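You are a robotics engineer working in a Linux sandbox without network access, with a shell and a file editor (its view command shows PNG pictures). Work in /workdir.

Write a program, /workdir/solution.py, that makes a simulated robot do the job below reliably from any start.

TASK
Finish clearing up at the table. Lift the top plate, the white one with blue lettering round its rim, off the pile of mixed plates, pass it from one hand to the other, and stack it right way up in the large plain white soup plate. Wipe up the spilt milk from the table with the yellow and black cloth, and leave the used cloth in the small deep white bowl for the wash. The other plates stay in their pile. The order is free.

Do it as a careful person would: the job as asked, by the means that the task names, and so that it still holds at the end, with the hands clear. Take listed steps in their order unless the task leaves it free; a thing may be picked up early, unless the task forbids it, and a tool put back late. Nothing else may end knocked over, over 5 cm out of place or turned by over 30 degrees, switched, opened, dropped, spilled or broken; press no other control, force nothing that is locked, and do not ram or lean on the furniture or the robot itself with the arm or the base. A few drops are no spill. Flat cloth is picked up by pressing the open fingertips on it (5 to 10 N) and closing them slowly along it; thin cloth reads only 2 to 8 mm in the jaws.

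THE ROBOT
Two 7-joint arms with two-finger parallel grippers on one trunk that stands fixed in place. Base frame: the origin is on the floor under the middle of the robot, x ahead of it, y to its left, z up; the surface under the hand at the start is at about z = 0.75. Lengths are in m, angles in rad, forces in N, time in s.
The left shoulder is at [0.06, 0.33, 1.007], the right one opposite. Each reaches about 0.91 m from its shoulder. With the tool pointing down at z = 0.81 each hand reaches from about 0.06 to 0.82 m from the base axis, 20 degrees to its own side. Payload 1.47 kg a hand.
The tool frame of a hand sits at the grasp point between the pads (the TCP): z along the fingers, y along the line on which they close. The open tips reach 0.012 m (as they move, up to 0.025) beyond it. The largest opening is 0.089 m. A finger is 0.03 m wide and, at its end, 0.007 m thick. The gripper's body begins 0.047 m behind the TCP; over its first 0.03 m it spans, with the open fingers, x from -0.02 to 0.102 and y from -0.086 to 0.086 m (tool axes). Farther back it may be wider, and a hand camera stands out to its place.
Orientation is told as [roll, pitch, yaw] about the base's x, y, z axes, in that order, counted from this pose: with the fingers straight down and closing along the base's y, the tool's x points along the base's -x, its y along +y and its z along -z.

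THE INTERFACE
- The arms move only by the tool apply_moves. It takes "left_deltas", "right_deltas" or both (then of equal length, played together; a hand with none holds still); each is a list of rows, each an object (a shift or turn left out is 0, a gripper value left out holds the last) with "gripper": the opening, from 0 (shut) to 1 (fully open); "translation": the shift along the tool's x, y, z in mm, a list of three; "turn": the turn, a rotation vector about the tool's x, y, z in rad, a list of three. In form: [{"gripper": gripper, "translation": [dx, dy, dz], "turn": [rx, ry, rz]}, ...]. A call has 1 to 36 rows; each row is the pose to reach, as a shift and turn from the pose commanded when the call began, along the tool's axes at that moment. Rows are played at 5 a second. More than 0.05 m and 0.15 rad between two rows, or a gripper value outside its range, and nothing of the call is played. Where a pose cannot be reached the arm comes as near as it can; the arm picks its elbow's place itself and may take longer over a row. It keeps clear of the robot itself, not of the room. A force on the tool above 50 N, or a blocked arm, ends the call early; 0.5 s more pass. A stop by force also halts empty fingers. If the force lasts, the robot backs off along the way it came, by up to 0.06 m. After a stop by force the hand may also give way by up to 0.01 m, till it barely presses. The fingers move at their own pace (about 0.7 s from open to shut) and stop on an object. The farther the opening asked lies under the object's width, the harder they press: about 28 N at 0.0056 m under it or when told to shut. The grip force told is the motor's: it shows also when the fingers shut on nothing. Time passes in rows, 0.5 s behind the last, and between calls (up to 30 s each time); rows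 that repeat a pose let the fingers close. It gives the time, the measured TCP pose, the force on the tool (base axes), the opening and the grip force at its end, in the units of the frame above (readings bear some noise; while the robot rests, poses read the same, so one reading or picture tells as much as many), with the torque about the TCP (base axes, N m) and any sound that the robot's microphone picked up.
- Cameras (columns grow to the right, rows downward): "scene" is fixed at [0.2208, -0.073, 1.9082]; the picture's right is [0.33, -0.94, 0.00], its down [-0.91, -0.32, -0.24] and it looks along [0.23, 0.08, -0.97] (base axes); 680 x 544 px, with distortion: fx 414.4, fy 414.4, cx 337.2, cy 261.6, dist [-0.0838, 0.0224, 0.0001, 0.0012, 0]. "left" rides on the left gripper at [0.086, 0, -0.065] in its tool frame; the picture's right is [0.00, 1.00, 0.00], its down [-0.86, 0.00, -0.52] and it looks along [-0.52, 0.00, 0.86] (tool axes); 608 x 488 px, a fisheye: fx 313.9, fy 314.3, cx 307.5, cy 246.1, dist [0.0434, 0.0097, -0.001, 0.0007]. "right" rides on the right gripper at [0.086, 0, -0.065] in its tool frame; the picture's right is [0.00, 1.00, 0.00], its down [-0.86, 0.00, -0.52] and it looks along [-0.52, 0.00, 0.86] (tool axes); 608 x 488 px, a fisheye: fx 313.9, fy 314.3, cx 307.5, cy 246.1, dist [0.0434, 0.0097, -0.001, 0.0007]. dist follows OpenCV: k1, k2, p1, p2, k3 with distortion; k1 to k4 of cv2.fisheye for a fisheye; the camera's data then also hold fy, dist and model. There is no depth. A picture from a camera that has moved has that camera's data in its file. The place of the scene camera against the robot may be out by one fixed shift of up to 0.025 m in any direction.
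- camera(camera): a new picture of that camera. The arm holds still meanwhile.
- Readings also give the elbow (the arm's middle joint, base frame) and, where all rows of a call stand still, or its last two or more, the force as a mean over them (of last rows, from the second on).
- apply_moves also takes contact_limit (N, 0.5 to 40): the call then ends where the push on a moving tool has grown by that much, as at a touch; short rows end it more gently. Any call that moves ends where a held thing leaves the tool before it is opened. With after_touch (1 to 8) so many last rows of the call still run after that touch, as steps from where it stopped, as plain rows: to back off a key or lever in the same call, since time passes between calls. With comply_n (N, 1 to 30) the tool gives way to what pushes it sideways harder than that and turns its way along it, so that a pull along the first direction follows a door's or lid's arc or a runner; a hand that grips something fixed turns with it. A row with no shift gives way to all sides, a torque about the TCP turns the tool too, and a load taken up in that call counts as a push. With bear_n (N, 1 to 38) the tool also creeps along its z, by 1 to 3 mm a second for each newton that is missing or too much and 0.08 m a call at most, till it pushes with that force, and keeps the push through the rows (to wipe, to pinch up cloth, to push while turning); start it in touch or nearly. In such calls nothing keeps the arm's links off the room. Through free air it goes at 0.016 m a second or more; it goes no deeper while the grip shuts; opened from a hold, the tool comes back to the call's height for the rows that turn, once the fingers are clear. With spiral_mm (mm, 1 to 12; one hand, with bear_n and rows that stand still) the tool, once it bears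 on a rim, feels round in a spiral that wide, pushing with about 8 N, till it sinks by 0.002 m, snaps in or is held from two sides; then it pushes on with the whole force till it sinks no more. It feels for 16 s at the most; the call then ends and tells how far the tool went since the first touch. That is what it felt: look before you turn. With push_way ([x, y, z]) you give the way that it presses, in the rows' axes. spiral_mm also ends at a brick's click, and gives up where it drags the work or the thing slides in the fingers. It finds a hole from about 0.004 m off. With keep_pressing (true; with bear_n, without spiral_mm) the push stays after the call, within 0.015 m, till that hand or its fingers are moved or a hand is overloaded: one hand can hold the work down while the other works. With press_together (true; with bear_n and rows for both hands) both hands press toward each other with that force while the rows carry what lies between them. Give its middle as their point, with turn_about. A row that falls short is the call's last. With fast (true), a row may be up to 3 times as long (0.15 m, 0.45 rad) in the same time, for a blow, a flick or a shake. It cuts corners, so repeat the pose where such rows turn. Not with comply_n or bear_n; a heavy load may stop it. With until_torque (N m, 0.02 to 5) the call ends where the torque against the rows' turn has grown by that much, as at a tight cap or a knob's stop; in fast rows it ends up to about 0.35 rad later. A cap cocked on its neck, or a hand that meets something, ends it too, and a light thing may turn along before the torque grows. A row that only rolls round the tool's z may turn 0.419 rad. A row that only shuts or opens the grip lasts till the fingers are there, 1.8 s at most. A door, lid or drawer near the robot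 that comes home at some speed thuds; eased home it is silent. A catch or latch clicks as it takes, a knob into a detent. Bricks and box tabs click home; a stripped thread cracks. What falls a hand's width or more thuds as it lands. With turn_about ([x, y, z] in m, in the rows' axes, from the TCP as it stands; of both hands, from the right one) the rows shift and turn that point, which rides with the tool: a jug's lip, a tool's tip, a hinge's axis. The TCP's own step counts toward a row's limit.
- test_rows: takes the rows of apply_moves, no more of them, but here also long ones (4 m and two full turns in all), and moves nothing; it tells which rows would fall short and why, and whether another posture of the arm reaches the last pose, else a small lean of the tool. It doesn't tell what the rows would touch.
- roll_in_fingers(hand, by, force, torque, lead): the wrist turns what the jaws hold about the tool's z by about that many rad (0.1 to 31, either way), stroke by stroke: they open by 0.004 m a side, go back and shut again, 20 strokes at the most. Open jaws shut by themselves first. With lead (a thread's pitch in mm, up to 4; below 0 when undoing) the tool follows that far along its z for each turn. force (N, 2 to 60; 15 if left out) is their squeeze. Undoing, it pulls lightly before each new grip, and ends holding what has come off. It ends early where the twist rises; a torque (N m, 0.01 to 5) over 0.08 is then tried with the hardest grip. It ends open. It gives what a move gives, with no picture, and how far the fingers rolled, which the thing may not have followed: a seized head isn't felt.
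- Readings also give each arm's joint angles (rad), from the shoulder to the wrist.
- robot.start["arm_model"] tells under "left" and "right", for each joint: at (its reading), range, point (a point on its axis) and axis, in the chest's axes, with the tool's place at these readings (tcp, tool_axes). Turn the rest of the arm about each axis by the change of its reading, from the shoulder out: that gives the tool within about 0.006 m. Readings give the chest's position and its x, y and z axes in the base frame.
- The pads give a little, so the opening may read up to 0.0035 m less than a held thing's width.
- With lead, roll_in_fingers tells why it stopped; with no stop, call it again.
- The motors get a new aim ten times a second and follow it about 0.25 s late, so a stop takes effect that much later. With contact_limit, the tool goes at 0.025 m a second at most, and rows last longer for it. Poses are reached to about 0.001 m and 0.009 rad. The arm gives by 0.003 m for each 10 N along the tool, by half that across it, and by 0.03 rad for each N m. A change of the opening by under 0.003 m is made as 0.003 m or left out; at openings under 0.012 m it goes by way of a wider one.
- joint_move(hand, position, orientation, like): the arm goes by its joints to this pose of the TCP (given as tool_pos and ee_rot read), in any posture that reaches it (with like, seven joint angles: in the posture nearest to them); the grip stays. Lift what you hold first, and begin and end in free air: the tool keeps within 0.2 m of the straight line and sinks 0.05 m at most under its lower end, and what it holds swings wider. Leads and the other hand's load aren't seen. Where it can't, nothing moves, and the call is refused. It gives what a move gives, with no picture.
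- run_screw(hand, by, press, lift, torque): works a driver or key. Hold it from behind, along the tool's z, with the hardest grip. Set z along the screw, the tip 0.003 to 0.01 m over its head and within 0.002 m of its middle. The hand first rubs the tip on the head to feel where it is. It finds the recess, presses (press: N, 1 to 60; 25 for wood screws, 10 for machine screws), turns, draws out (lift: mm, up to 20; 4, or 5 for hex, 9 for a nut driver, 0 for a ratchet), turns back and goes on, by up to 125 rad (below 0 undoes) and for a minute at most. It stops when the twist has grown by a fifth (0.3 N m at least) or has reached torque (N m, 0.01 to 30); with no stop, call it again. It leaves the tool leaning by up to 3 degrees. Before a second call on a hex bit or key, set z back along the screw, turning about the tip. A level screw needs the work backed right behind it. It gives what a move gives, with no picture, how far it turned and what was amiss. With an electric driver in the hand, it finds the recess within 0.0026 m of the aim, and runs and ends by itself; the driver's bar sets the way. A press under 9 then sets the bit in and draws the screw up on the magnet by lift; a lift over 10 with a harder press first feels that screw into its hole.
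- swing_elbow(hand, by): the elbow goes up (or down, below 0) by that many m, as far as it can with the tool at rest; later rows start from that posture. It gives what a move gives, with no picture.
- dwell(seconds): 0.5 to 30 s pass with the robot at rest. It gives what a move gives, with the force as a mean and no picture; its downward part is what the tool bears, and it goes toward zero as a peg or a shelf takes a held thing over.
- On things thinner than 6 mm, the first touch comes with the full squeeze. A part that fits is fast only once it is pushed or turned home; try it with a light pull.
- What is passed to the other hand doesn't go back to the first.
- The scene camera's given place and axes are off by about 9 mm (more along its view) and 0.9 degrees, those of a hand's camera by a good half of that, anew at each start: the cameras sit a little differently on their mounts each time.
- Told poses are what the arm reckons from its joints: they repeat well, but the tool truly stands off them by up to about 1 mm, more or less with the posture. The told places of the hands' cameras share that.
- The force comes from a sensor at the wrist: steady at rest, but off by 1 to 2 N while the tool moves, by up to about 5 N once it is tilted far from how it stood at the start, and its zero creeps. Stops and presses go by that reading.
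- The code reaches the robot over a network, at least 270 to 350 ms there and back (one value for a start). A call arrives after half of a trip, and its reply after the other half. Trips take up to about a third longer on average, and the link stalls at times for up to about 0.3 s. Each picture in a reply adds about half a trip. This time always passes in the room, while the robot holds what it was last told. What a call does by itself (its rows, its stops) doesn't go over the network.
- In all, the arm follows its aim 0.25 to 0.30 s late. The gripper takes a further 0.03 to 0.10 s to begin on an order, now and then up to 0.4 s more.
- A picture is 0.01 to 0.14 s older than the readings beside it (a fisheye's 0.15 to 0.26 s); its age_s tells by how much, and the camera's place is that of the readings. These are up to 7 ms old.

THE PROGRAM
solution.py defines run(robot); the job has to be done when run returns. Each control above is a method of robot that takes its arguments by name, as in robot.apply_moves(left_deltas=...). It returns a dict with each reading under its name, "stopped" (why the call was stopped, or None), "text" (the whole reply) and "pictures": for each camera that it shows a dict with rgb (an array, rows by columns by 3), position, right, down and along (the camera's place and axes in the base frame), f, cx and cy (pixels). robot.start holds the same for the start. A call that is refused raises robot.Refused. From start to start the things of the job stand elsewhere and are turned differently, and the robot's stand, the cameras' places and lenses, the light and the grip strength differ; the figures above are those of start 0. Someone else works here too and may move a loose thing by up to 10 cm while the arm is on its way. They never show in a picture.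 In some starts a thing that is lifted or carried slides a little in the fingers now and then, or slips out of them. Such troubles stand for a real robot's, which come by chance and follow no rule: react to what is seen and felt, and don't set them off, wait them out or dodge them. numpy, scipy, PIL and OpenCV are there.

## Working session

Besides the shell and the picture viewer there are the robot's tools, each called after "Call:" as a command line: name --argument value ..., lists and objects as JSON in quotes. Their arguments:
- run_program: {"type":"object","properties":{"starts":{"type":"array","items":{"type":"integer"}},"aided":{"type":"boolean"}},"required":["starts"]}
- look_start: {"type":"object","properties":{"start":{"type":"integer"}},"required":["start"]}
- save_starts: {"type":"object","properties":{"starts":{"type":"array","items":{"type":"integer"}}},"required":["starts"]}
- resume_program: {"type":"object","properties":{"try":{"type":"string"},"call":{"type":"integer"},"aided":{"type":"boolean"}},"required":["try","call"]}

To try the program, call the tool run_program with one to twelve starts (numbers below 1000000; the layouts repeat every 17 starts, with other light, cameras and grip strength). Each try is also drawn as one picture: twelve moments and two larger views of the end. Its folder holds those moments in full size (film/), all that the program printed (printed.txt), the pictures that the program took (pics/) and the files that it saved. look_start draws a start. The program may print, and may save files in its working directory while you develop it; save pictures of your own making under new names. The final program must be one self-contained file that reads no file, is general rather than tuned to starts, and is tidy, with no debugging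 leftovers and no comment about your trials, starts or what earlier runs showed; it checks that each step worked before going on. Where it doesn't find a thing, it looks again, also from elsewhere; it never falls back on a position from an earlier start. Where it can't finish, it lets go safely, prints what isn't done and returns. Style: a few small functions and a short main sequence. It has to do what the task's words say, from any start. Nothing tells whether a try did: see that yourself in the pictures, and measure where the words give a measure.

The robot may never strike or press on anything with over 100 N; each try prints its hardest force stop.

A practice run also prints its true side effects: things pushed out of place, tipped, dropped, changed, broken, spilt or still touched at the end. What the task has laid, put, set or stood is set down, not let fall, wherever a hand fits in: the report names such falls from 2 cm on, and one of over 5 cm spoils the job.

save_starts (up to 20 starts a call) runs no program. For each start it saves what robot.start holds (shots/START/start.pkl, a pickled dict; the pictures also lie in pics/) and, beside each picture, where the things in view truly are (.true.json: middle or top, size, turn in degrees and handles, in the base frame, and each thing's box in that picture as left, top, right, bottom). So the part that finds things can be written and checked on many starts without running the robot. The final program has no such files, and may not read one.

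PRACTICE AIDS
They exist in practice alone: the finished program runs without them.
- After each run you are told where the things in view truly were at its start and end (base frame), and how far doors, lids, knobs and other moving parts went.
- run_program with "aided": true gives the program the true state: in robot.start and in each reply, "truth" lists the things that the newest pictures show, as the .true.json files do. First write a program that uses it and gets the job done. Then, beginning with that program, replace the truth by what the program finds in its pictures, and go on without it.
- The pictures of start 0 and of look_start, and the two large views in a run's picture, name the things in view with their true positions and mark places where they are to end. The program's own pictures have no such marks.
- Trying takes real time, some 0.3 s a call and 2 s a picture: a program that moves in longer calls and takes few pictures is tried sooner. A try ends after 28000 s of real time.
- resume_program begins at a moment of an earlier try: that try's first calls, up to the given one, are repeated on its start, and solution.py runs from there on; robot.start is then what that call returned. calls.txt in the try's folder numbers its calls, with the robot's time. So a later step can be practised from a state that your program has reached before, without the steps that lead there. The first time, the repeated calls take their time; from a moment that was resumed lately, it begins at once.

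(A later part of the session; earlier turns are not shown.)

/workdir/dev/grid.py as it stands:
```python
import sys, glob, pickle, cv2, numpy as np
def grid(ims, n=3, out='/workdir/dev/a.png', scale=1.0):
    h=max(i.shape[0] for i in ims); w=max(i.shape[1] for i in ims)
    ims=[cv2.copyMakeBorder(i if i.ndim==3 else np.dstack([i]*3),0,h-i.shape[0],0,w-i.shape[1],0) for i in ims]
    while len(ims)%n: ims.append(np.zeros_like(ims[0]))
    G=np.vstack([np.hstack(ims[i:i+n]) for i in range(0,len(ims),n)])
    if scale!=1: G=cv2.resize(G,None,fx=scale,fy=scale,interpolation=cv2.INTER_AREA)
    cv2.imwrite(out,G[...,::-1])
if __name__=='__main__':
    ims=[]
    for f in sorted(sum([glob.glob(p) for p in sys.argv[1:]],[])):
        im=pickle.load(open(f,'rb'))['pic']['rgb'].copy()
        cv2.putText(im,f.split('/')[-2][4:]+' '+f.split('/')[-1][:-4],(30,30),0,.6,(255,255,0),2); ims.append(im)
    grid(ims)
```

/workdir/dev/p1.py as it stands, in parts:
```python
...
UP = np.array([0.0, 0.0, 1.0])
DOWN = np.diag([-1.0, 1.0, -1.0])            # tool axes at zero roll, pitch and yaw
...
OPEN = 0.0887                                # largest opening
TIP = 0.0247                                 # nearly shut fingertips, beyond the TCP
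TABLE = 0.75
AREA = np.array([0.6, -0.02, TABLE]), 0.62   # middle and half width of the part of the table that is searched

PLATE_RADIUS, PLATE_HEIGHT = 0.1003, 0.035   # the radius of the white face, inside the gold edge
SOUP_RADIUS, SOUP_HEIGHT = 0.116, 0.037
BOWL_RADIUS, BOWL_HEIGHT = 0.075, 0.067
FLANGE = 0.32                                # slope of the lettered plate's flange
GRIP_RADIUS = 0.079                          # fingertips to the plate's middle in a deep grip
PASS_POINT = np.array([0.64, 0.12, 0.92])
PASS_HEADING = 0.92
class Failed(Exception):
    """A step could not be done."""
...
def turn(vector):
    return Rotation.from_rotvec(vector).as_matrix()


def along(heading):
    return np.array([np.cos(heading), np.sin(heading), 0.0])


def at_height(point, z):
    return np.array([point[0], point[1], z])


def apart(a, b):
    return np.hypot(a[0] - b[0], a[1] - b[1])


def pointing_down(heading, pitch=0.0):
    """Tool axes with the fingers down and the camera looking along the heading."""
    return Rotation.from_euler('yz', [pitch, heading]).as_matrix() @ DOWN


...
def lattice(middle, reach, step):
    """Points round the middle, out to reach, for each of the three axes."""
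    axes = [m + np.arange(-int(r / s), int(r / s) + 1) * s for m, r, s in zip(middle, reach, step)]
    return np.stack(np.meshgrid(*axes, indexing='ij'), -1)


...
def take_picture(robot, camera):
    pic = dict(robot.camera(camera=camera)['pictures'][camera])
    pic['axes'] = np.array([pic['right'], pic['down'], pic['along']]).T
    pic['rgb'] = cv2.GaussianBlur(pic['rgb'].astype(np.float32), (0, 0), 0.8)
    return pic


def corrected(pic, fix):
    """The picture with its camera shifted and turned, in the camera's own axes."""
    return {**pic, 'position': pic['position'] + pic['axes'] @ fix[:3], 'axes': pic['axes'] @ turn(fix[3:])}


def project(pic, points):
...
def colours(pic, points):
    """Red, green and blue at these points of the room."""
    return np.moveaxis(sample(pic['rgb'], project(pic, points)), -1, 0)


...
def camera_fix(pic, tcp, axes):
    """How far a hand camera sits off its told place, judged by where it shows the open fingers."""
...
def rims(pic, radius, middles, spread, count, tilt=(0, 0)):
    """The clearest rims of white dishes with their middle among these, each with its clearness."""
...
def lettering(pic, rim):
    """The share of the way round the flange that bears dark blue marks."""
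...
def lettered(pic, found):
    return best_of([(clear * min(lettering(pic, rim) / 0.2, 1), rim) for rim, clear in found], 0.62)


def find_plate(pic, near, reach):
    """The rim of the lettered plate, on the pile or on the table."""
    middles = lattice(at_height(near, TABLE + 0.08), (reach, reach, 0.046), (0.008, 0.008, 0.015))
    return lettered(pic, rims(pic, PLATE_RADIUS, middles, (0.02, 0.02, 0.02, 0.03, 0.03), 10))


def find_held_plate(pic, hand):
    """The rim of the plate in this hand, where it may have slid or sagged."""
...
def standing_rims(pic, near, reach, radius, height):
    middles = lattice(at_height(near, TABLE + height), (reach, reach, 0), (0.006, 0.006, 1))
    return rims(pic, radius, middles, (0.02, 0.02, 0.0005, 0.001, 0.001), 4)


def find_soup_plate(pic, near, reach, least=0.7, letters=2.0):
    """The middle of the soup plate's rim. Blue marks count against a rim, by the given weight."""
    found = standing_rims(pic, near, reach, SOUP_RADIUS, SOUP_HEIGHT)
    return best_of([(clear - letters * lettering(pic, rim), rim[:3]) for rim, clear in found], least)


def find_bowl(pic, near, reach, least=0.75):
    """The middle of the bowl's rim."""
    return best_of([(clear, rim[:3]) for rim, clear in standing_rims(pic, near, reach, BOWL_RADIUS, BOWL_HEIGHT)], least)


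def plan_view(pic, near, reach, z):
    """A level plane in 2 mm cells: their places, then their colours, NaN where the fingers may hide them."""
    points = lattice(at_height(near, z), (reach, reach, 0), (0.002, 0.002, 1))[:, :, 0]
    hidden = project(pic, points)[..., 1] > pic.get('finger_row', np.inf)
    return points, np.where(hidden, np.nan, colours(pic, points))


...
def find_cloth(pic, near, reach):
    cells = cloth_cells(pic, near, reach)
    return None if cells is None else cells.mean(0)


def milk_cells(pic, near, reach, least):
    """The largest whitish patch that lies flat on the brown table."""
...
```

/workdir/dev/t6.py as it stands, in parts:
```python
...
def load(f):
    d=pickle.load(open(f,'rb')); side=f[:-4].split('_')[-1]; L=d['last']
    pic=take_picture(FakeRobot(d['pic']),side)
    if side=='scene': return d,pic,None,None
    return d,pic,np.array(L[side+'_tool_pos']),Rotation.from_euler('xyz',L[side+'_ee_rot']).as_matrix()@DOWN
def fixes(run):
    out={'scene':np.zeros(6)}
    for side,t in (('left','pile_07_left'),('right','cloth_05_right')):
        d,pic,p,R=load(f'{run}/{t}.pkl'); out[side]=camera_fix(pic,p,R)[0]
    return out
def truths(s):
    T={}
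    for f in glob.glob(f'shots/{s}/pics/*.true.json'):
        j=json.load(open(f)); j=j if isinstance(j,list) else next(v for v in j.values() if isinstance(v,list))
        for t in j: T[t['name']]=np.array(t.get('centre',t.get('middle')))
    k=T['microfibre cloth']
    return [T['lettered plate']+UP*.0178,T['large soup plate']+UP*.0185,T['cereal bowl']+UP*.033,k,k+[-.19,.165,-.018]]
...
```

```bash
cd /workdir && cat > dev/p2.py <<'EOF'


# ---------------------------------------------------------------- the hands

def line(start, end, step):
    """Evenly spaced poses, each a place and tool axes, from one pose to another."""
    (a, first), (b, last) = start, end
    swing = Rotation.from_matrix(last @ first.T).as_rotvec()
    count = int(max(np.linalg.norm(b - a) / step, np.linalg.norm(swing) / 0.12)) + 1
    return [(a + share * (b - a), turn(share * swing) @ first) for share in np.arange(1, count + 1) / count]


class Hand:
    """One arm with its gripper and its camera. Both hands share the newest readings."""

    def __init__(self, robot, side, readings):
        self.robot, self.side, self.readings = robot, side, readings
        self.sign = 1 if side == 'left' else -1
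        self.fix, self.fix_quality = np.zeros(6), 0.6

    @property
    def tcp(self):
        return np.array(self.readings[self.side + '_tool_pos'])

    @property
    def axes(self):
        return Rotation.from_euler('xyz', self.readings[self.side + '_ee_rot']).as_matrix() @ DOWN

    @property
    def width(self):
        return self.readings[self.side + '_grip_width']

    def holds(self):
        return self.width > 0.0012 and self.readings[self.side + '_gripper_force'] > 5

    def tip(self):
        return self.tcp + TIP * self.axes[:, 2]

    def ahead(self):
        return along(np.arctan2(self.axes[1, 2], self.axes[0, 2]))

    def heading_to(self, spot, inward):
        """The heading from the shoulder to the spot, turned this far toward the other arm."""
        return np.arctan2(spot[1] - self.sign * SHOULDER[1], spot[0] - SHOULDER[0]) - self.sign * inward

    def sideways(self, heading, dip):
        """Tool axes with one finger above the other and the camera on the outer side."""
        x, z = self.sign * along(heading + np.pi / 2), np.cos(dip) * along(heading) - np.sin(dip) * UP
        return np.c_[x, np.cross(z, x), z]

    def call(self, control, **arguments):
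        """Tells whether the call ended at a touch that was asked for; any other stop is a failure."""
        try:
            reply = getattr(self.robot, control)(**arguments)
        except self.robot.Refused as why:
            raise Failed(f'a move of the {self.side} hand was refused: {why}')
        self.readings.update(reply)
        if reply['stopped'] and 'as much as was asked' not in reply['stopped']:
            raise Failed(f'the {self.side} hand was stopped: {reply["stopped"]}')
        return bool(reply['stopped'])

    def play(self, rows, **options):
        return self.call('apply_moves', **{self.side + '_deltas': rows}, **options)

    def follow(self, poses, opening=None, **options):
        grip = {} if opening is None else {'gripper': opening / OPEN}
        for first in range(0, len(poses), 36):
            rows = [{'translation': (1000 * (place - self.tcp) @ self.axes).tolist(),
                     'turn': Rotation.from_matrix(self.axes.T @ axes).as_rotvec().tolist(), **grip}
                    for place, axes in poses[first:first + 36]]
            if self.play(rows, **options):
                return True
        return False

    def move(self, place, axes=None, opening=None, step=0.03, **options):
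        """Goes in a straight line; tells whether a touch ended the move."""
        goal = np.array(place), self.axes if axes is None else axes
        touched = self.follow(line((self.tcp, self.axes), goal, step), opening, **options)
        if not touched and np.linalg.norm(self.tcp - place) > 0.015:
            raise Failed(f'the {self.side} hand cannot reach {np.round(place, 2)}')
        return touched

    def jump(self, place, axes, posture):
        orientation = Rotation.from_matrix(axes @ DOWN).as_euler('xyz').tolist()
        self.call('joint_move', hand=self.side, position=list(map(float, place)), orientation=orientation, like=posture)

    def grip(self, *openings, **options):
        self.play([{'gripper': float(opening / OPEN)} for opening in openings], **options)

    def look(self):
        """A picture from this hand. Fully open fingers serve to correct the camera's place."""
        pic = take_picture(self.robot, self.side)
        if self.width > OPEN - 0.002 and self.fix_quality < 0.9:
            fix, quality = camera_fix(pic, self.tcp, self.axes)
            if quality > self.fix_quality:
                self.fix, self.fix_quality = fix, quality
        pic = corrected(pic, self.fix)
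        return {**pic, 'finger_row': project(pic, self.tcp + [self.axes @ [0.0165, 0, 0.012]])[0, 1]}


def from_above(hand, spot):
    hand.move(at_height(spot, TABLE + 0.23), pointing_down(np.pi, 0.3), OPEN)


def from_side(hand, spot):
    heading = hand.heading_to(spot, 0.4)
    hand.move(at_height(spot, TABLE + 0.31) - 0.2 * along(heading), hand.sideways(heading, 0.7), OPEN)


def withdraw(hand):
    """Takes an empty hand back along its fingers and up, clear of everything."""
    if not hand.holds() and hand.tcp[2] < CLEAR - 0.05:
        hand.move(hand.tcp - 0.05 * hand.axes[:, 2], opening=max(hand.width, 0.014), step=0.005)
        hand.move(at_height(hand.tcp, CLEAR))


class Thing:
    """Something on the table: how it is found, and where it was seen last."""

    def __init__(self, name, finder, survey):
        self.name, self.finder, self.place = name, finder, finder(survey, *AREA)

    def guesses(self, robot):
        yield self.place
        for camera in ('scene', 'left', 'right'):
            yield self.finder(take_picture(robot, camera), *AREA)
        yield from SEARCH_SPOTS

    def seek(self, hand, view):
        """Looks where the thing may be until the hand's camera shows it from near by."""
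        for spot in self.guesses(hand.robot):
            for _ in range(3):
                if spot is None:
                    break
                try:
                    view(hand, spot)
                except Failed:
                    break
                aim, spot = spot, self.finder(hand.look(), spot, 0.25)
                if spot is not None and apart(spot, aim) < 0.05:
                    self.place = spot
                    return spot
        raise Failed(f'the {self.name} is not to be seen')


# ---------------------------------------------------------------- the cloth

class ClothJob:
    """The right hand wipes up the milk and leaves the cloth in the bowl, while the left one watches."""

    def __init__(self, left, right, survey):
        self.left, self.right, self.spill = left, right, None
        self.milk, self.bowl = Thing('milk', find_milk, survey), Thing('bowl', find_bowl, survey)
        self.cloth = Thing('cloth', find_cloth, survey)
        self.to_do = ['wiping up the milk', 'leaving the cloth in the bowl']
        self.ready = False

    def prepare(self):
        self.right.jump((0.35, -0.6, 1.1), pointing_down(np.pi), [-0.7, 0, 0, 1.7, 0, 1.4, -0.7])
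        self.left.jump((0.45, 0.33, 1.17), pointing_down(-1.5, -0.35), [0, 0, 0, 1.7, 0.3, 1.4, 1.4])
        self.bowl.seek(self.right, from_above)
        self.spill = milk_cells(self.right.look(), self.milk.seek(self.right, from_above), 0.2, 10)
        self.ready = True

    def pick(self):
        """Presses the open fingertips on the cloth and closes them along it."""
        hand = self.right
        spot = self.cloth.seek(hand, from_above)
        in_bowl = apart(spot, self.bowl.place) < BOWL_RADIUS
        opening = 0.05 if in_bowl else OPEN
        axes = pointing_down(np.pi, np.clip(4 * (apart(spot, SHOULDER * [1, -1]) - 0.7), 0, 0.4))
        hand.move(at_height(spot, TABLE + 0.15), axes)
        now = find_cloth(hand.look(), spot, 0.2)
        if now is None or apart(now, spot) > 0.03:
            raise Failed('the cloth has moved')
        hand.move(at_height(spot, TABLE + (0.11 if in_bowl else 0.07)), axes, opening)
        hand.move(at_height(spot, TABLE + 0.012), axes, step=0.004, contact_limit=4)
        hand.grip(opening, opening, *np.linspace(opening, 0, 13), 0, 0, bear_n=6)
        if not hand.holds():
            raise Failed('the fingers missed the cloth')
        hand.move(at_height(hand.tcp, CARRY), step=0.015)

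    def look_at_bowl(self):
        """Notes it if the left camera shows the bowl somewhere else; tells whether it does."""
        seen = find_bowl(self.left.look(), self.bowl.place, 0.14, 0.55)
        if seen is None:
            seen = find_bowl(take_picture(self.left.robot, 'scene'), self.bowl.place, 0.16)
            moved = seen is not None and apart(seen, self.bowl.place) > 0.05
        else:
            moved = apart(seen, self.bowl.place) > 0.025
        if moved:
            self.bowl.place = seen
        return moved

    def off_the_bowl(self, point):
        away = at_height(point - self.bowl.place, 0)
        return point + away * max(0.14 / np.linalg.norm(away) - 1, 0)

    def wipe(self):
        """Presses the cloth on the spill and rubs out to its edge and back in."""
        hand, axes = self.right, pointing_down(np.pi)
        middle = self.spill.mean(0)
        radius = np.clip(np.linalg.norm(self.spill - middle, axis=1).max() - 0.008, 0.025, 0.07)
        self.look_at_bowl()
        hand.move(self.off_the_bowl(at_height(middle, CARRY)), axes, step=0.02)
        hand.move(at_height(hand.tcp, TABLE + 0.08), axes, step=0.012)
        hand.move(at_height(hand.tcp, TABLE + 0.022), axes, step=0.004, contact_limit=4)
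        radii = radius * np.r_[np.linspace(0.1, 1, 12), np.ones(20), np.linspace(1, 0.2, 24)]
        path = [self.off_the_bowl(middle + r * along(0.4 * k)) for k, r in enumerate(radii)]
        for part in (path[:28], path[28:]):
            hand.follow([(at_height(point, hand.tcp[2]), axes) for point in part], bear_n=6)
        hand.move(at_height(hand.tcp, CARRY), axes, step=0.015)

    def leave_in_bowl(self):
        hand, axes = self.right, pointing_down(np.pi)
        for height in (CARRY, TABLE + 0.19):
            hand.move(at_height(self.bowl.place, height), axes, step=0.02)
            if self.look_at_bowl():
                raise Failed('the bowl has moved')
        hand.move(at_height(self.bowl.place, TABLE + BOWL_HEIGHT), axes, step=0.006, contact_limit=6)
        if not hand.holds():
            raise Failed('the cloth has slipped out')
        hand.grip(0.05, 0.05)
        hand.move(at_height(hand.tcp, CARRY), axes, step=0.015)
        self.cloth.place = self.bowl.place

    def check(self):
        """Looks from above whether the cloth lies in the bowl and the table is clean."""
        from_above(self.right, self.bowl.place)
        pic = self.right.look()
        bowl = find_bowl(pic, self.bowl.place, 0.14, 0.4)
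        self.bowl.place = self.bowl.place if bowl is None else bowl
        self.to_do = [] if bowl is not None and cloth_is_in(pic, bowl) else ['leaving the cloth in the bowl']
        from_above(self.right, self.milk.place)
        self.spill = milk_cells(self.right.look(), self.milk.place, 0.2, 25)
        if self.spill is not None:
            self.to_do.append('wiping up the milk')

    def attempt(self):
        if not self.ready:
            self.prepare()
        if not self.right.holds():
            self.pick()
        for _ in range(4):
            if self.spill is not None:
                self.wipe()
                self.spill = milk_cells(self.left.look(), self.milk.place, 0.2, 40)
        self.leave_in_bowl()
        self.check()


# ---------------------------------------------------------------- the plate

def hook_plate(hand, rim, attempt):
    """Slips the lower finger between the top plate and the one below it, and closes on the flange."""
    heading = hand.heading_to(rim, 0.4 + (0, 0, 0.2, -0.2)[attempt % 4])
    axes, opening, gap = hand.sideways(heading, FLANGE), 0.02, (-0.006, -0.0035, -0.0085)[attempt % 3]

    def pose(radius, height):
        """The lower fingertip this far from the plate's middle and this high over its rim."""
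        return rim[:3] - radius * along(heading) + height * UP + axes @ [0, hand.sign * opening / 2, -TIP], axes

    hand.move(*pose(0.14, 0.09), opening)
    rim, before = find_plate(hand.look(), rim, 0.03), rim
    if rim is None or apart(rim, before) > 0.02:
        raise Failed('the plate has moved')
    hand.move(*pose(0.128, 0), step=0.02)
    if hand.move(*pose(0.106, gap), step=0.005, contact_limit=4):
        raise Failed('the finger met the pile too early')
    hand.move(*pose(0.08, gap), step=0.001, contact_limit=3)
    edge = (pose(0, 0)[0] - hand.tcp) @ along(heading)
    corners = pose(edge, gap), pose(edge, gap + 0.011), pose(edge - 0.005, gap + 0.027)
    hand.follow(line(*corners[:2], 0.003) + line(*corners[1:], 0.003))
    hand.move(*pose(edge - 0.028, gap + 0.022), step=0.0015)
    hand.grip(0, 0)


def pinch_plate(hand, rim, heading, dip, opening):
    """Closes on the flange of a plate whose rim is free."""
    tilt = turn([*rim[3:], 0])
    axes = tilt @ hand.sideways(heading, dip)
    goal = rim[:3] - tilt @ (GRIP_RADIUS * along(heading) + 0.0085 * UP) - TIP * axes[:, 2]
    hand.move(goal - 0.05 * axes[:, 2] + 0.06 * UP, axes, opening)
    hand.move(goal - 0.05 * axes[:, 2], axes, step=0.02)
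    hand.move(goal, axes, step=0.005, contact_limit=4)
    if np.linalg.norm(hand.tcp - goal) > 0.012:
        raise Failed(f'the {hand.side} fingers did not get round the rim')
    hand.grip(0, 0, 0, 0, 0, comply_n=2)


def carry(hand, middle, heading, reach, step=0.015):
    """Brings the middle of the held plate's rim to this place; reach is its distance from the fingertips."""
    axes = hand.sideways(heading, FLANGE)
    hand.move(middle - reach * along(heading) - 0.008 * UP - TIP * axes[:, 2], axes, step=step)


def set_down(hand):
    """Lowers what the hand holds until it stands, lets go and draws the fingers out."""
    if not hand.move(at_height(hand.tcp, TABLE + 0.03), step=0.0012, contact_limit=4):
        raise Failed('nothing took the weight')
    hand.move(hand.tcp + 0.005 * UP, opening=0.014, step=0.002)
    hand.move(hand.tcp - 0.048 * hand.axes[:, 2], step=0.003)
    withdraw(hand)


class PlateJob:
    """The left hand lifts the plate off the pile, and the right one takes it over and stacks it."""

    def __init__(self, left, right, survey):
        self.left, self.right, self.lifts = left, right, 0
        self.plate, self.soup = Thing('lettered plate', find_plate, survey), Thing('soup plate', self.find_soup, survey)
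        self.to_do = ['passing the plate from hand to hand', 'stacking the plate in the soup plate']
        self.ready = self.passed = False

    def find_soup(self, pic, near, reach):
        found = find_soup_plate(pic, near, reach)
        on_pile = found is not None and self.plate.place is not None and apart(found, self.plate.place) < 0.15
        return None if on_pile else found

    def prepare(self):
        clear_hands(self.left, self.right)
        for hand in (self.right, self.left):
            heading = -hand.sign * 0.5
            hand.jump((0.55, hand.sign * 0.3, 1.08), hand.sideways(heading, 0.7),
                      [-hand.sign * 0.5, 0.3, 0.1, 2.0, 2.3, 0.7, -1.2])
        self.plate.seek(self.left, from_side)
        self.soup.seek(self.right, from_side)
        self.ready = True

    def lift(self, hand):
        rim = self.plate.seek(hand, from_side)
        if rim[2] > TABLE + PLATE_HEIGHT + 0.02:
            hook_plate(hand, rim, self.lifts)
        else:
            pinch_plate(hand, rim, hand.heading_to(rim, 0.4), 0.5, 0.026)
        self.lifts += 1
        if not hand.holds():
            raise Failed('the fingers missed the plate')
        hand.move(at_height(hand.tcp, PASS_POINT[2]), step=0.006)

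    def hand_over(self):
        left, right = self.left, self.right
        if not right.holds():
            right.move(PASS_POINT - 0.16 * along(PASS_HEADING) + 0.15 * UP, right.sideways(PASS_HEADING, 0.6), OPEN)
            carry(left, PASS_POINT, -PASS_HEADING, GRIP_RADIUS)
            rim = find_held_plate(right.look(), left)
            if rim is None:
                right.move(right.tcp + 0.05 * UP - 0.03 * right.ahead(), right.sideways(PASS_HEADING - 0.2, 0.8))
                rim = find_held_plate(right.look(), left)
            if rim is None:
                raise Failed('the plate is not to be seen in the left hand')
            pinch_plate(right, rim, PASS_HEADING, FLANGE, 0.034)
        if not right.holds():
            raise Failed('the right fingers missed the plate')
        left.grip(0.035, 0.035)
        self.passed = True
        self.to_do = self.to_do[-1:]
        left.move(left.tcp - 0.07 * left.axes[:, 2], step=0.01)
        withdraw(left)

    def hover(self):
        """Holds the plate just short of the soup plate until a fresh look shows that in the expected place."""
        left, right = self.left, self.right
        for _ in range(4):
            soup = self.soup.place
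            heading = right.heading_to(soup, 0.8)
            from_side(left, soup - 0.05 * along(heading))
            carry(right, at_height(soup, PASS_POINT[2]) - 0.03 * along(heading), heading, GRIP_RADIUS)
            seen = find_soup_plate(right.look(), soup, 0.13, 0.55, 0)
            seen = find_soup_plate(left.look(), soup, 0.13, 0.55, 1) if seen is None else seen
            if seen is None:
                carry(right, PASS_POINT - 0.1 * along(PASS_HEADING), PASS_HEADING, GRIP_RADIUS)
                seen = self.soup.seek(left, from_side)
            self.soup.place = seen
            if apart(seen, soup) < 0.02:
                return
        raise Failed('the soup plate is not to be seen')

    def stack(self):
        self.hover()
        hand, rim = self.right, find_held_plate(self.left.look(), self.right)
        offset = GRIP_RADIUS * hand.ahead() if rim is None else rim[:3] - hand.tip()
        sag = 0 if rim is None else 2 * PLATE_RADIUS * np.hypot(*rim[3:])
        over = at_height(self.soup.place - offset, TABLE + SOUP_HEIGHT + 0.025 + sag) - TIP * hand.axes[:, 2]
        hand.move(at_height(over, hand.tcp[2]), step=0.01)
        hand.move(over, step=0.006, contact_limit=4)
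        set_down(hand)
        self.plate.place = self.soup.place

    def is_stacked(self):
        for hand in (self.left, self.right):
            from_side(hand, self.soup.place) if hand is self.left else None
            pic = hand.look()
            soup = find_soup_plate(pic, self.soup.place, 0.13, 0.6, 0)
            if soup is not None and plate_is_in(pic, soup):
                return True
        return False

    def attempt(self):
        if not self.ready:
            self.prepare()
        if not self.passed:
            if not self.left.holds():
                self.lift(self.left)
            self.hand_over()
        elif not self.right.holds() and not self.is_stacked():
            self.lift(self.right)
        if self.right.holds():
            self.stack()
        if self.is_stacked():
            self.to_do = []


# ---------------------------------------------------------------- the whole job

def clear_hands(left, right):
    for hand in (left, right):
        withdraw(hand)
        hand.move((0.42, hand.sign * 0.42, 1.12))


def work(job, hands, attempts=6):
    """Tries until the job is done; failing that, sets down whatever is held. Returns what is left to do."""
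    for _ in range(attempts):
        try:
            for hand in hands:
                withdraw(hand)
            job.attempt()
        except Failed as why:
            print(f'Trying again: {why}')
        if not job.to_do:
            break
    for hand in hands:
        try:
            set_down(hand) if hand.holds() else withdraw(hand)
        except Failed as why:
            print(f'While letting go: {why}')
    return job.to_do


def run(robot):
    readings = dict(robot.start)
    hands = Hand(robot, 'left', readings), Hand(robot, 'right', readings)
    clear_hands(*hands)
    survey = take_picture(robot, 'scene')
    undone = work(ClothJob(*hands, survey), hands) + work(PlateJob(*hands, survey), hands)
    print('Not done: ' + '; '.join(undone) if undone else 'All done.')
EOF
python - <<'EOF'
s=open('/workdir/dev/p1.py').read()
s=s.replace('''TABLE = 0.75
''','''SHOULDER = np.array([0.06, 0.33])            # the left one
TABLE = 0.75
CARRY, CLEAR = TABLE + 0.24, TABLE + 0.3     # heights of the hand with the cloth, and of an idle hand
''')
s=s.replace('''
PLATE_RADIUS, PLATE''','''SEARCH_SPOTS = [np.array([x, y, TABLE]) for x, y in ((0.45, 0.25), (0.7, 0.25), (0.7, 0), (0.45, 0), (0.4, -0.3), (0.7, -0.3))]

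PLATE_RADIUS, PLATE''')
s=s.replace("np.array([0.64, 0.12, 0.92])","np.array([0.64, 0.12, 0.9])")
s+='''

def cloth_is_in(pic, bowl):
    """Whether the cloth covers the inside of the bowl, with little of it hanging out."""
    points, (red, green, blue) = plan_view(pic, bowl, 0.15, bowl[2])
    radius = np.linalg.norm(points - bowl, axis=-1)
    yellow = (green > 0.76 * red) & (blue < 0.4 * green) & (green > 45)
    white = blue > 0.6 * np.nanpercentile(blue[radius < BOWL_RADIUS], 97)
    return np.mean(~white[radius < 0.06]) > 0.5 and yellow[radius > 0.09].sum() < 0.2 * yellow.sum() + 50


def plate_is_in(pic, soup):
    """Whether the lettered plate lies level and right way up in the middle of the soup plate."""
    middles = lattice(soup + 0.006 * UP, (0.024, 0.024, 0), (0.004, 0.004, 1))
    rim = lettered(pic, rims(pic, PLATE_RADIUS, middles, (0.01, 0.01, 0.001, 0.02, 0.02), 3))
    return rim is not None and apart(rim, soup) < 0.018 and np.hypot(*rim[3:]) < 0.12
'''
open('/workdir/dev/p1.py','w').write(s)
EOF
cat > dev/t9.py <<'EOF'
import sys; sys.path.insert(0,'dev')
from t6 import *
np.set_printoptions(precision=1)
for run in sorted(glob.glob('runs/00[67]*')):
    fx=fixes(run); T=truths(int(run.split('start')[1])); o=''
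    for t in ('done_22_left','done_23_right'):
        d,pic,p,R=load(f'{run}/{t}.pkl'); pic=corrected(pic,fx[t.split('_')[-1]])
        soup=find_soup_plate(pic,T[1],0.13,0.6,0)
        if soup is None: o+=' nosoup'; continue
        middles = lattice(soup + 0.006 * UP, (0.024, 0.024, 0), (0.004, 0.004, 1))
        f=rims(pic, PLATE_RADIUS, middles, (0.01, 0.01, 0.001, 0.02, 0.02), 3)
        o+=' | '+str((soup-T[1])[:2]*1000)+str(plate_is_in(pic,soup))+' '.join('%s%.2f/%.2f'%((x[:3]-soup)*1000,q,lettering(pic,x)) for x,q in f)
    for t in ('soup_18_right',):
        d,pic,p,R=load(f'{run}/{t}.pkl'); pic=corrected(pic,fx[t.split('_')[-1]])
        o+=' || '+' '.join('%s%.2f'%((x[:2]-T[1][:2])*1000,q) for x,q in standing_rims(pic,T[1],.13,SOUP_RADIUS,SOUP_HEIGHT))
    print('%-8s'%run[9:],o)
EOF
python dev/t9.py
```

```text
start0    | [-1.2  1.8]True[ 1.8 -6.3  6. ]0.83/0.27 [-16.9   3.1   6.7]0.70/0.29 [ 2.4 17.1  7.9]0.66/0.20 | [-0.2 -0.7]True[-1.2  4.1  5.1]0.88/0.35 [  6.1 -21.7  12. ]0.82/0.33 [-15.9  -5.9   4.1]0.63/0.17 || [0.  0.8]0.89 [-21.3 -32. ]0.23 [-64.7   9.4]0.15 [-33.4  53.9]0.25
start1    | [1. 0.]True[ 2.2 -7.5  6.5]0.88/0.33 [-16.9   1.5   6.5]0.63/0.32 [ 3.2 16.6  7.8]0.62/0.24 | [ 0.4 -2.8]True[0.5 2.6 5.6]0.84/0.34 [ -5.8 -19.3   9.4]0.72/0.25 [  9.6 -16.    8.3]0.72/0.29 || [ 0.7 -0.8]0.88 [-41.5 -24.4]0.34 [ -8.3 118.3]0.35 [-61.3  12.2]0.28
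start11   | [-1.4  3.4]True[ 0.5 -9.6  5.7]0.88/0.25 [-16.5   6.5   6.6]0.66/0.19 [ 6.6 15.6  7.5]0.63/0.13 | [ 0. -2.]False[-0.8  1.2  6.4]0.82/0.24 [  1.9 -22.2  11.8]0.88/0.28 [-13.9 -14.5   7.8]0.68/0.24 || [ 0.5 -0.4]0.86 [-13.2 -38.3]0.28 [-14.2  27.2]0.25 [-43.7  48. ]0.29
start13   | [0.4 4. ]True[-0.1 -8.9  6. ]0.88/0.33 [-16.8   5.6   7. ]0.68/0.23 [ 4.5 16.7  7.3]0.62/0.14 | [ 1.9 -1.4]True[-0.2  1.   6.4]0.87/0.38 [ -9.2 -17.9   9.4]0.74/0.34 [  7.2 -16.9   8.1]0.69/0.29 || [ 1.  -0.2]0.81 [-10.2  27.8]0.29 [-30.1 -20.5]0.23 [-91.6  16.4]0.24
start14   | [-5.6  1. ]True[ 0.3 -8.1  5.8]0.84/0.34 [-16.3   5.1   6.8]0.62/0.34 [ 3.1 16.6  7.7]0.68/0.23 | [ 0.2 -2. ]True[-0.2  1.1  5.6]0.85/0.34 [ -8.1 -19.4   9.5]0.75/0.32 [  7.2 -18.4   8.8]0.72/0.28 || [ 0.2 -0. ]0.90 [-1.6 29.7]0.21 [-25.  -23.8]0.27 [-82.8  11.2]0.31
start2    | [-0.1  2.6]True[-0.  -8.9  6.4]0.88/0.29 [-17.    5.4   7. ]0.64/0.24 [ 4.8 17.1  7.4]0.62/0.12 | [ 0.7 27.5]False[ -2.2 -22.4   9.2]0.93/0.32 [-16.8  -9.7   7.7]0.57/0.16 || [-0.3  0.7]0.69 [-55.7   3.9]0.29 [-95.5  15.3]0.38
start5    | [-2.6 -2.3]True[8.9 5.3 6.6]0.92/0.29 [-15.5   6.2   8.2]0.69/0.22 [-0.1 -8.3  7. ]0.59/0.15 | [ 1.7 -3.2]True[ 6.6 14.3  3.7]0.98/0.25 [-12.6 -10.9   5.8]0.63/0.09 [  5.6 -17.4  10.3]0.77/0.18 || [ 1.1 -1.6]0.78 [-24.1  22.1]0.39 [ 0.8 26.1]0.31
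start7    | [-0.7  4.5]True[ 1.6 -7.4  6.2]0.88/0.22 [-17.    4.    7.1]0.67/0.26 [ 3.5 16.7  7.8]0.68/0.17 | [-0.1 -1.9]True[0.2 3.2 5.5]0.88/0.31 [ -7.6 -17.6   8.3]0.70/0.28 [  7.1 -19.9  10. ]0.76/0.33 || [ 0.4 -0.3]0.90 [-20.7 -17.9]0.28 [-15.3  24.7]0.23 [-73.2  18.8]0.32
start9    | [-6.1  0.4]True[ 0.9 -8.   5.8]0.85/0.31 [-16.1   4.9   7. ]0.65/0.29 [ 5.5 15.6  7.8]0.66/0.19 | [ 1.3 -2.1]True[-1.1  1.   6.1]0.86/0.31 [  2.8 -23.8  12.7]0.82/0.26 [-12.3 -13.5   5.9]0.68/0.23 || [ 1.  -0.6]0.90 [-28.  -18.1]0.19 [-7.5 29.1]0.20
```

```bash
cd /workdir && cat > dev/t10.py <<'EOF'
import sys; sys.path.insert(0,'dev')
from t6 import *
from grid import grid
ims=[]
for run in sorted(glob.glob('runs/00[67]*'))[:9:2]+['runs/007_start2']:
    fx=fixes(run); T=truths(int(run.split('start')[1])); o=''
    for t in ('done_22_left','done_23_right'):
        d,pic,p,R=load(f'{run}/{t}.pkl'); pic=corrected(pic,fx[t.split('_')[-1]])
        pts=lattice(at_height(T[1],0.791),(.15,.15,0),(.001,.001,1))[:,:,0]
        c=colours(pic,pts); im=np.nan_to_num(np.moveaxis(c,0,-1)).astype(np.uint8)
        r,g,b=np.log(np.nan_to_num(c)+10)
        k=cv2.getStructuringElement(cv2.MORPH_ELLIPSE,(13,13))
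        darker=cv2.morphologyEx(r,cv2.MORPH_BLACKHAT,k)
        bluer=b-r-cv2.medianBlur((np.clip((b-r)*200+128,0,255)).astype(np.uint8),15)/200+128/200
        m=(darker>0.1)&(bluer>0.06)&(b>r)
        ims+= [im.copy(), np.where(m[...,None],[255,0,0],im).astype(np.uint8)]
grid(ims,6)
EOF
python dev/t10.py
```

```text
(no output)
```

View /workdir/dev/a.png

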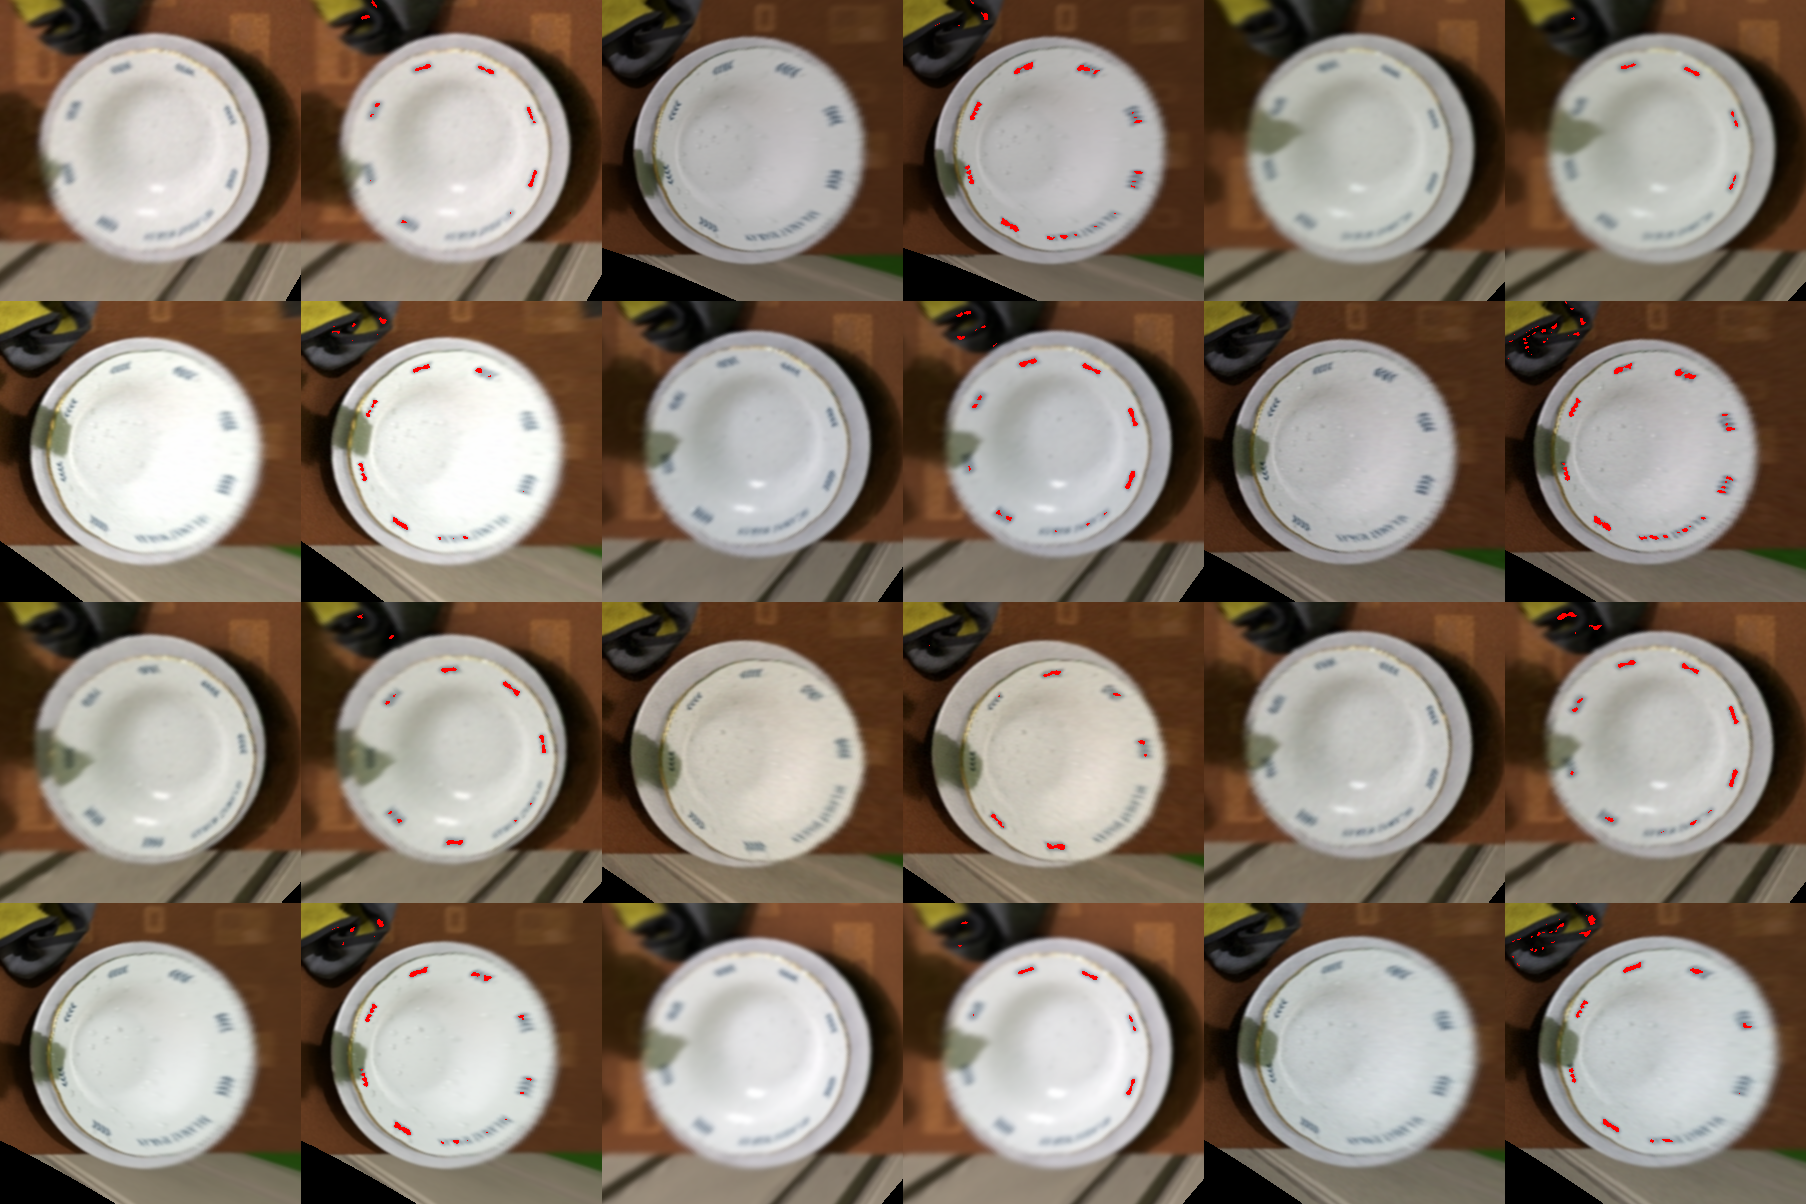

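```bash
cd /workdir && python - <<'EOF'
s=open('/workdir/dev/p1.py').read()
a=s.index("def plate_is_in(")
s=s[:a]+'''def lettering_middle(pic, near, reach):
    """The middle of the circle that the blue marks make in a level plane."""
    points, bands = plan_view(pic, near, reach + 0.1, near[2])
    red, green, blue = np.log(np.nan_to_num(bands) + 10)
    darker, less_blue = (cv2.morphologyEx(band, cv2.MORPH_BLACKHAT, np.ones((7, 7))) for band in (red, blue))
    on_white = blue + less_blue > np.percentile(blue, 98) - 0.5
    marks = points[on_white & (darker > 0.08) & (darker > less_blue + 0.035)]
    middles = lattice(near, (reach, reach, 0), (0.003, 0.003, 1)).reshape(-1, 1, 3)
    on_circle = np.abs(np.linalg.norm(marks - middles, axis=-1) - LETTERING_RADIUS) < 0.006
    best = np.argmax(on_circle.sum(1))
    x, y, _ = (marks[on_circle[best]] - middles[best]).T
    sectors = np.histogram(np.arctan2(y, x), 8, (-np.pi, np.pi))[0]
    return middles[best, 0] if np.sum(sectors > 3) >= 5 else None
'''
s=s.replace("FLANGE = 0.32 ","LETTERING_RADIUS = 0.085\nFLANGE = 0.32 ")
open('/workdir/dev/p1.py','w').write(s)
EOF
cat > dev/t9.py <<'EOF'
import sys; sys.path.insert(0,'dev')
from t6 import *
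np.set_printoptions(precision=0)
for run in sorted(glob.glob('runs/00[67]*')):
    fx=fixes(run); T=truths(int(run.split('start')[1])); o=''
    for t in ('done_22_left','done_23_right','pile_07_left','soup_18_right'):
        d,pic,p,R=load(f'{run}/{t}.pkl'); pic=corrected(pic,fx[t.split('_')[-1]])
        a=next((t['centre'] for t in d['truth'] if t['name']=='lettered plate'),T[1])
        for dz in (0.004,0.008):
            t0=time.time(); x=lettering_middle(pic,T[1]+dz*UP,0.06)
            o+='%-14s'%('-' if x is None else str((x-a)[:2]*1000))
        o+='|'
    print('%-8s'%run[9:],o,round(time.time()-t0,2))
EOF
python dev/t9.py
```

```text
start0   [0. 2.]       [-3.  5.]     |[0. 2.]       [ 0. -4.]     |-             -             |-             -             | 0.0
start1   [2. 1.]       [-1.  4.]     |[2. 1.]       [ 2. -8.]     |-             -             |-             -             | 0.0
start11  [-2.  5.]     [-2.  8.]     |[1. 2.]       [ 1. -7.]     |-             -             |-             -             | 0.0
start13  [2. 5.]       [-1.  8.]     |[5. 5.]       [ 2. -4.]     |-             -             |-             -             | 0.0
start14  [-5.  1.]     [-8.  7.]     |[ 1. -5.]     [  1. -11.]   |-             -             |-             -             | 0.0
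start2   [ 2. -0.]     [-1.  3.]     |[2. 9.]       [-1. -0.]     |-             -             |-             -             | 0.0
start5   [-2. -1.]     [-2.  2.]     |[ 1. -1.]     [  1. -10.]   |-             -             |-             -             | 0.0
start7   [1. 6.]       [-2.  9.]     |[ 1. -0.]     [ 1. -6.]     |-             -             |-             -             | 0.0
start9   [-5.  1.]     [-8.  7.]     |[ 4. -2.]     [ 1. -8.]     |-             -             |-             -             | 0.0
```

```bash
cd /workdir && python - <<'EOF'
s=open('/workdir/dev/p2.py').read()
a=s.index("    def is_stacked(self):"); b=s.index("    def attempt(self):",a)
s=s[:a]+'''    def is_stacked(self):
        """Whether the lettering lies face up round the middle of the soup plate, as either hand sees it."""
        for hand in (self.left, self.right):
            from_side(hand, self.soup.place)
            pic = hand.look()
            soup = find_soup_plate(pic, self.soup.place, 0.13, 0.6, 0)
            middle = None if soup is None else lettering_middle(pic, soup + 0.003 * UP, 0.06)
            if middle is not None and apart(middle, soup) < 0.02:
                return True
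        return False

'''+s[b:]
open('/workdir/dev/p2.py','w').write(s)
EOF
cat > dev/dbg.py <<'EOF'


# ---- development only
import pickle, inspect
np.set_printoptions(precision=3, suppress=True, linewidth=200)
_log = open('trace.txt', 'w')
_state = {'n': 0, 'R': {}}
def _where():
    names = [f.function for f in inspect.stack(0)[2:9] if f.function not in ('play', 'follow', 'move', 'look', 'attempt', 'work', 'run', '_run', '<module>')]
    return '<'.join(names[:2])
def _truth(r):
    return ' '.join(f"{t['name'][:5]}{t['centre']}t{t.get('tilt')}" for t in (r.get('truth') or []) if t['name'] in ('lettered plate', 'microfibre cloth', 'flowered plate'))
_call = Hand.call
def _dbg_call(self, control, **kw):
    _state['n'] += 1
    try:
        return _call(self, control, **kw)
    finally:
        R, s = self.readings, self.side
        _state['R'] = R
        print(f"{_state['n']} {R['time_s']} {_where()} {s[0]} p={R[s+'_tool_pos']} F={R[s+'_force']} w={R[s+'_grip_width']} g={R[s+'_gripper_force']} {'STOP '+R['stopped'][:70] if R.get('stopped') else ''} {R.get('sound') or ''} {_truth(R)}", file=_log, flush=True)
Hand.call = _dbg_call
_take = take_picture
class _Keep:
    def __init__(s, robot): s.robot = robot
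    def camera(s, camera):
        r = s.robot.camera(camera=camera)
        _state['n'] += 1
        pickle.dump({'pic': r['pictures'][camera], 'last': {k: v for k, v in _state['R'].items() if k != 'pictures'}, 'truth': r.get('truth')}, open(f"c{_state['n']:03d}_{camera}.pkl", 'wb'))
        return r
def take_picture(robot, camera):
    pic = _take(_Keep(robot), camera)
    print(f"{_state['n']} picture {camera} {_where()}", file=_log, flush=True)
    return pic
def _spy(name):
    f = globals()[name]
    def g(*a, **k):
        x = f(*a, **k)
        if name == 'camera_fix': o = f'{x[0][:3]*1000} q{x[1]:.2f}'
        elif x is not None and np.ndim(x) == 2: o = f'{len(x)} cells at {x.mean(0)}'
        else: o = np.round(x, 4).tolist() if x is not None else None
        print(f"      {name} -> {o}", file=_log, flush=True)
        return x
    globals()[name] = g
for _n in ('find_plate', 'find_held_plate', 'find_soup_plate', 'find_bowl', 'find_cloth', 'milk_cells', 'cloth_is_in', 'lettering_middle', 'camera_fix'):
    _spy(_n)
EOF
cat > dev/plate_only.py <<'EOF'

def run(robot):
    readings = dict(robot.start)
    hands = Hand(robot, 'left', readings), Hand(robot, 'right', readings)
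    clear_hands(*hands)
    survey = take_picture(robot, 'scene')
    undone = work(PlateJob(*hands, survey), hands)
    print('Not done: ' + '; '.join(undone) if undone else 'All done.')
EOF
cat dev/p1.py dev/p2.py dev/dbg.py dev/plate_only.py > solution.py && python -c "import ast;ast.parse(open('solution.py').read())"
```

```text
(no output)
```

Call:
run_program --starts '[0,5]' --aided true

```text
start 0: the program crashed; ended at 6 s after 3 calls; force stops 0; side effects: none; picture: runs/012_start0/film.png
truly, at the start (base frame, m): lettered plate middle [0.832, 0.437, 0.821], turned -90.0 degrees; large soup plate middle [0.84, 0.01, 0.769], turned 160.0 degrees; microfibre cloth middle [0.665, -0.087, 0.768], its own corners [[0.556, -0.054, 0.755], [0.665, -0.09, 0.753], [0.713, -0.127, 0.753], [0.667, -0.09, 0.791]], 31% lying open; cereal bowl middle [0.331, -0.302, 0.784], turned -108.0 degrees; hanging loop middle [0.704, -0.155, 0.753]
truly, at the end (base frame, m): lettered plate middle [0.832, 0.437, 0.821], turned -90.0 degrees; large soup plate middle [0.84, 0.01, 0.769], turned 160.0 degrees; microfibre cloth middle [0.665, -0.087, 0.768], its own corners [[0.556, -0.054, 0.755], [0.665, -0.09, 0.753], [0.713, -0.127, 0.753], [0.667, -0.09, 0.791]], 31% lying open; cereal bowl middle [0.331, -0.302, 0.784], turned -108.0 degrees; tumbler middle [0.56, -0.625, 0.796], turned -90.0 degrees
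Traceback (most recent call last):
  File "solution.py", line 816, in run
    undone = work(PlateJob(*hands, survey), hands)
                  ~~~~~~~~^^^^^^^^^^^^^^^^
  File "solution.py", line 625, in __init__
    self.plate, self.soup = Thing('lettered plate', find_plate, survey), Thing('soup plate', self.find_soup, survey)
                                                                         ~~~~~^^^^^^^^^^^^^^^^^^^^^^^^^^^^^^^^^^^^^^
  File "solution.py", line 435, in __init__
    self.name, self.finder, self.place = name, finder, finder(survey, *AREA)
                                                       ~~~~~~^^^^^^^^^^^^^^^
  File "solution.py", line 631, in find_soup
    on_pile = found is not None and self.plate.place is not None and apart(found, self.plate.place) < 0.15
                                    ^^^^^^^^^^
AttributeError: 'PlateJob' object has no attribute 'plate'

start 5: the program crashed; ended at 6 s after 3 calls; force stops 0; side effects: none; picture: runs/012_start5/film.png
truly, at the start (base frame, m): lettered plate middle [0.832, 0.237, 0.821], turned -90.0 degrees; large soup plate middle [0.84, -0.19, 0.769], turned 160.0 degrees; microfibre cloth middle [0.665, -0.287, 0.768], its own corners [[0.556, -0.254, 0.755], [0.665, -0.29, 0.753], [0.713, -0.327, 0.753], [0.667, -0.29, 0.791]], 31% lying open; cereal bowl middle [0.374, -0.306, 0.784], turned -44.0 degrees
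truly, at the end (base frame, m): lettered plate middle [0.832, 0.237, 0.821], turned -90.0 degrees; large soup plate middle [0.84, -0.19, 0.769], turned 160.0 degrees; microfibre cloth middle [0.665, -0.287, 0.768], its own corners [[0.556, -0.254, 0.755], [0.665, -0.29, 0.753], [0.713, -0.327, 0.753], [0.667, -0.29, 0.791]], 31% lying open; cereal bowl middle [0.374, -0.306, 0.784], turned -44.0 degrees
Traceback (most recent call last):
  File "solution.py", line 816, in run
    undone = work(PlateJob(*hands, survey), hands)
                  ~~~~~~~~^^^^^^^^^^^^^^^^
  File "solution.py", line 625, in __init__
    self.plate, self.soup = Thing('lettered plate', find_plate, survey), Thing('soup plate', self.find_soup, survey)
                                                                         ~~~~~^^^^^^^^^^^^^^^^^^^^^^^^^^^^^^^^^^^^^^
  File "solution.py", line 435, in __init__
    self.name, self.finder, self.place = name, finder, finder(survey, *AREA)
                                                       ~~~~~~^^^^^^^^^^^^^^^
  File "solution.py", line 631, in find_soup
    on_pile = found is not None and self.plate.place is not None and apart(found, self.plate.place) < 0.15
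                                    ^^^^^^^^^^
AttributeError: 'PlateJob' object has no attribute 'plate'
```

```bash
cd /workdir && python - <<'EOF'
s=open('/workdir/dev/p2.py').read()
s=s.replace("""        self.plate, self.soup = Thing('lettered plate', find_plate, survey), Thing('soup plate', self.find_soup, survey)
""","""        self.plate = Thing('lettered plate', find_plate, survey)
        self.soup = Thing('soup plate', self.find_soup, survey)
""")
open('/workdir/dev/p2.py','w').write(s)
EOF
cat dev/p1.py dev/p2.py dev/dbg.py dev/plate_only.py > solution.py; python -m pyflakes solution.py 2>&1 | head
```

```text
python3.13: No module named pyflakes
```

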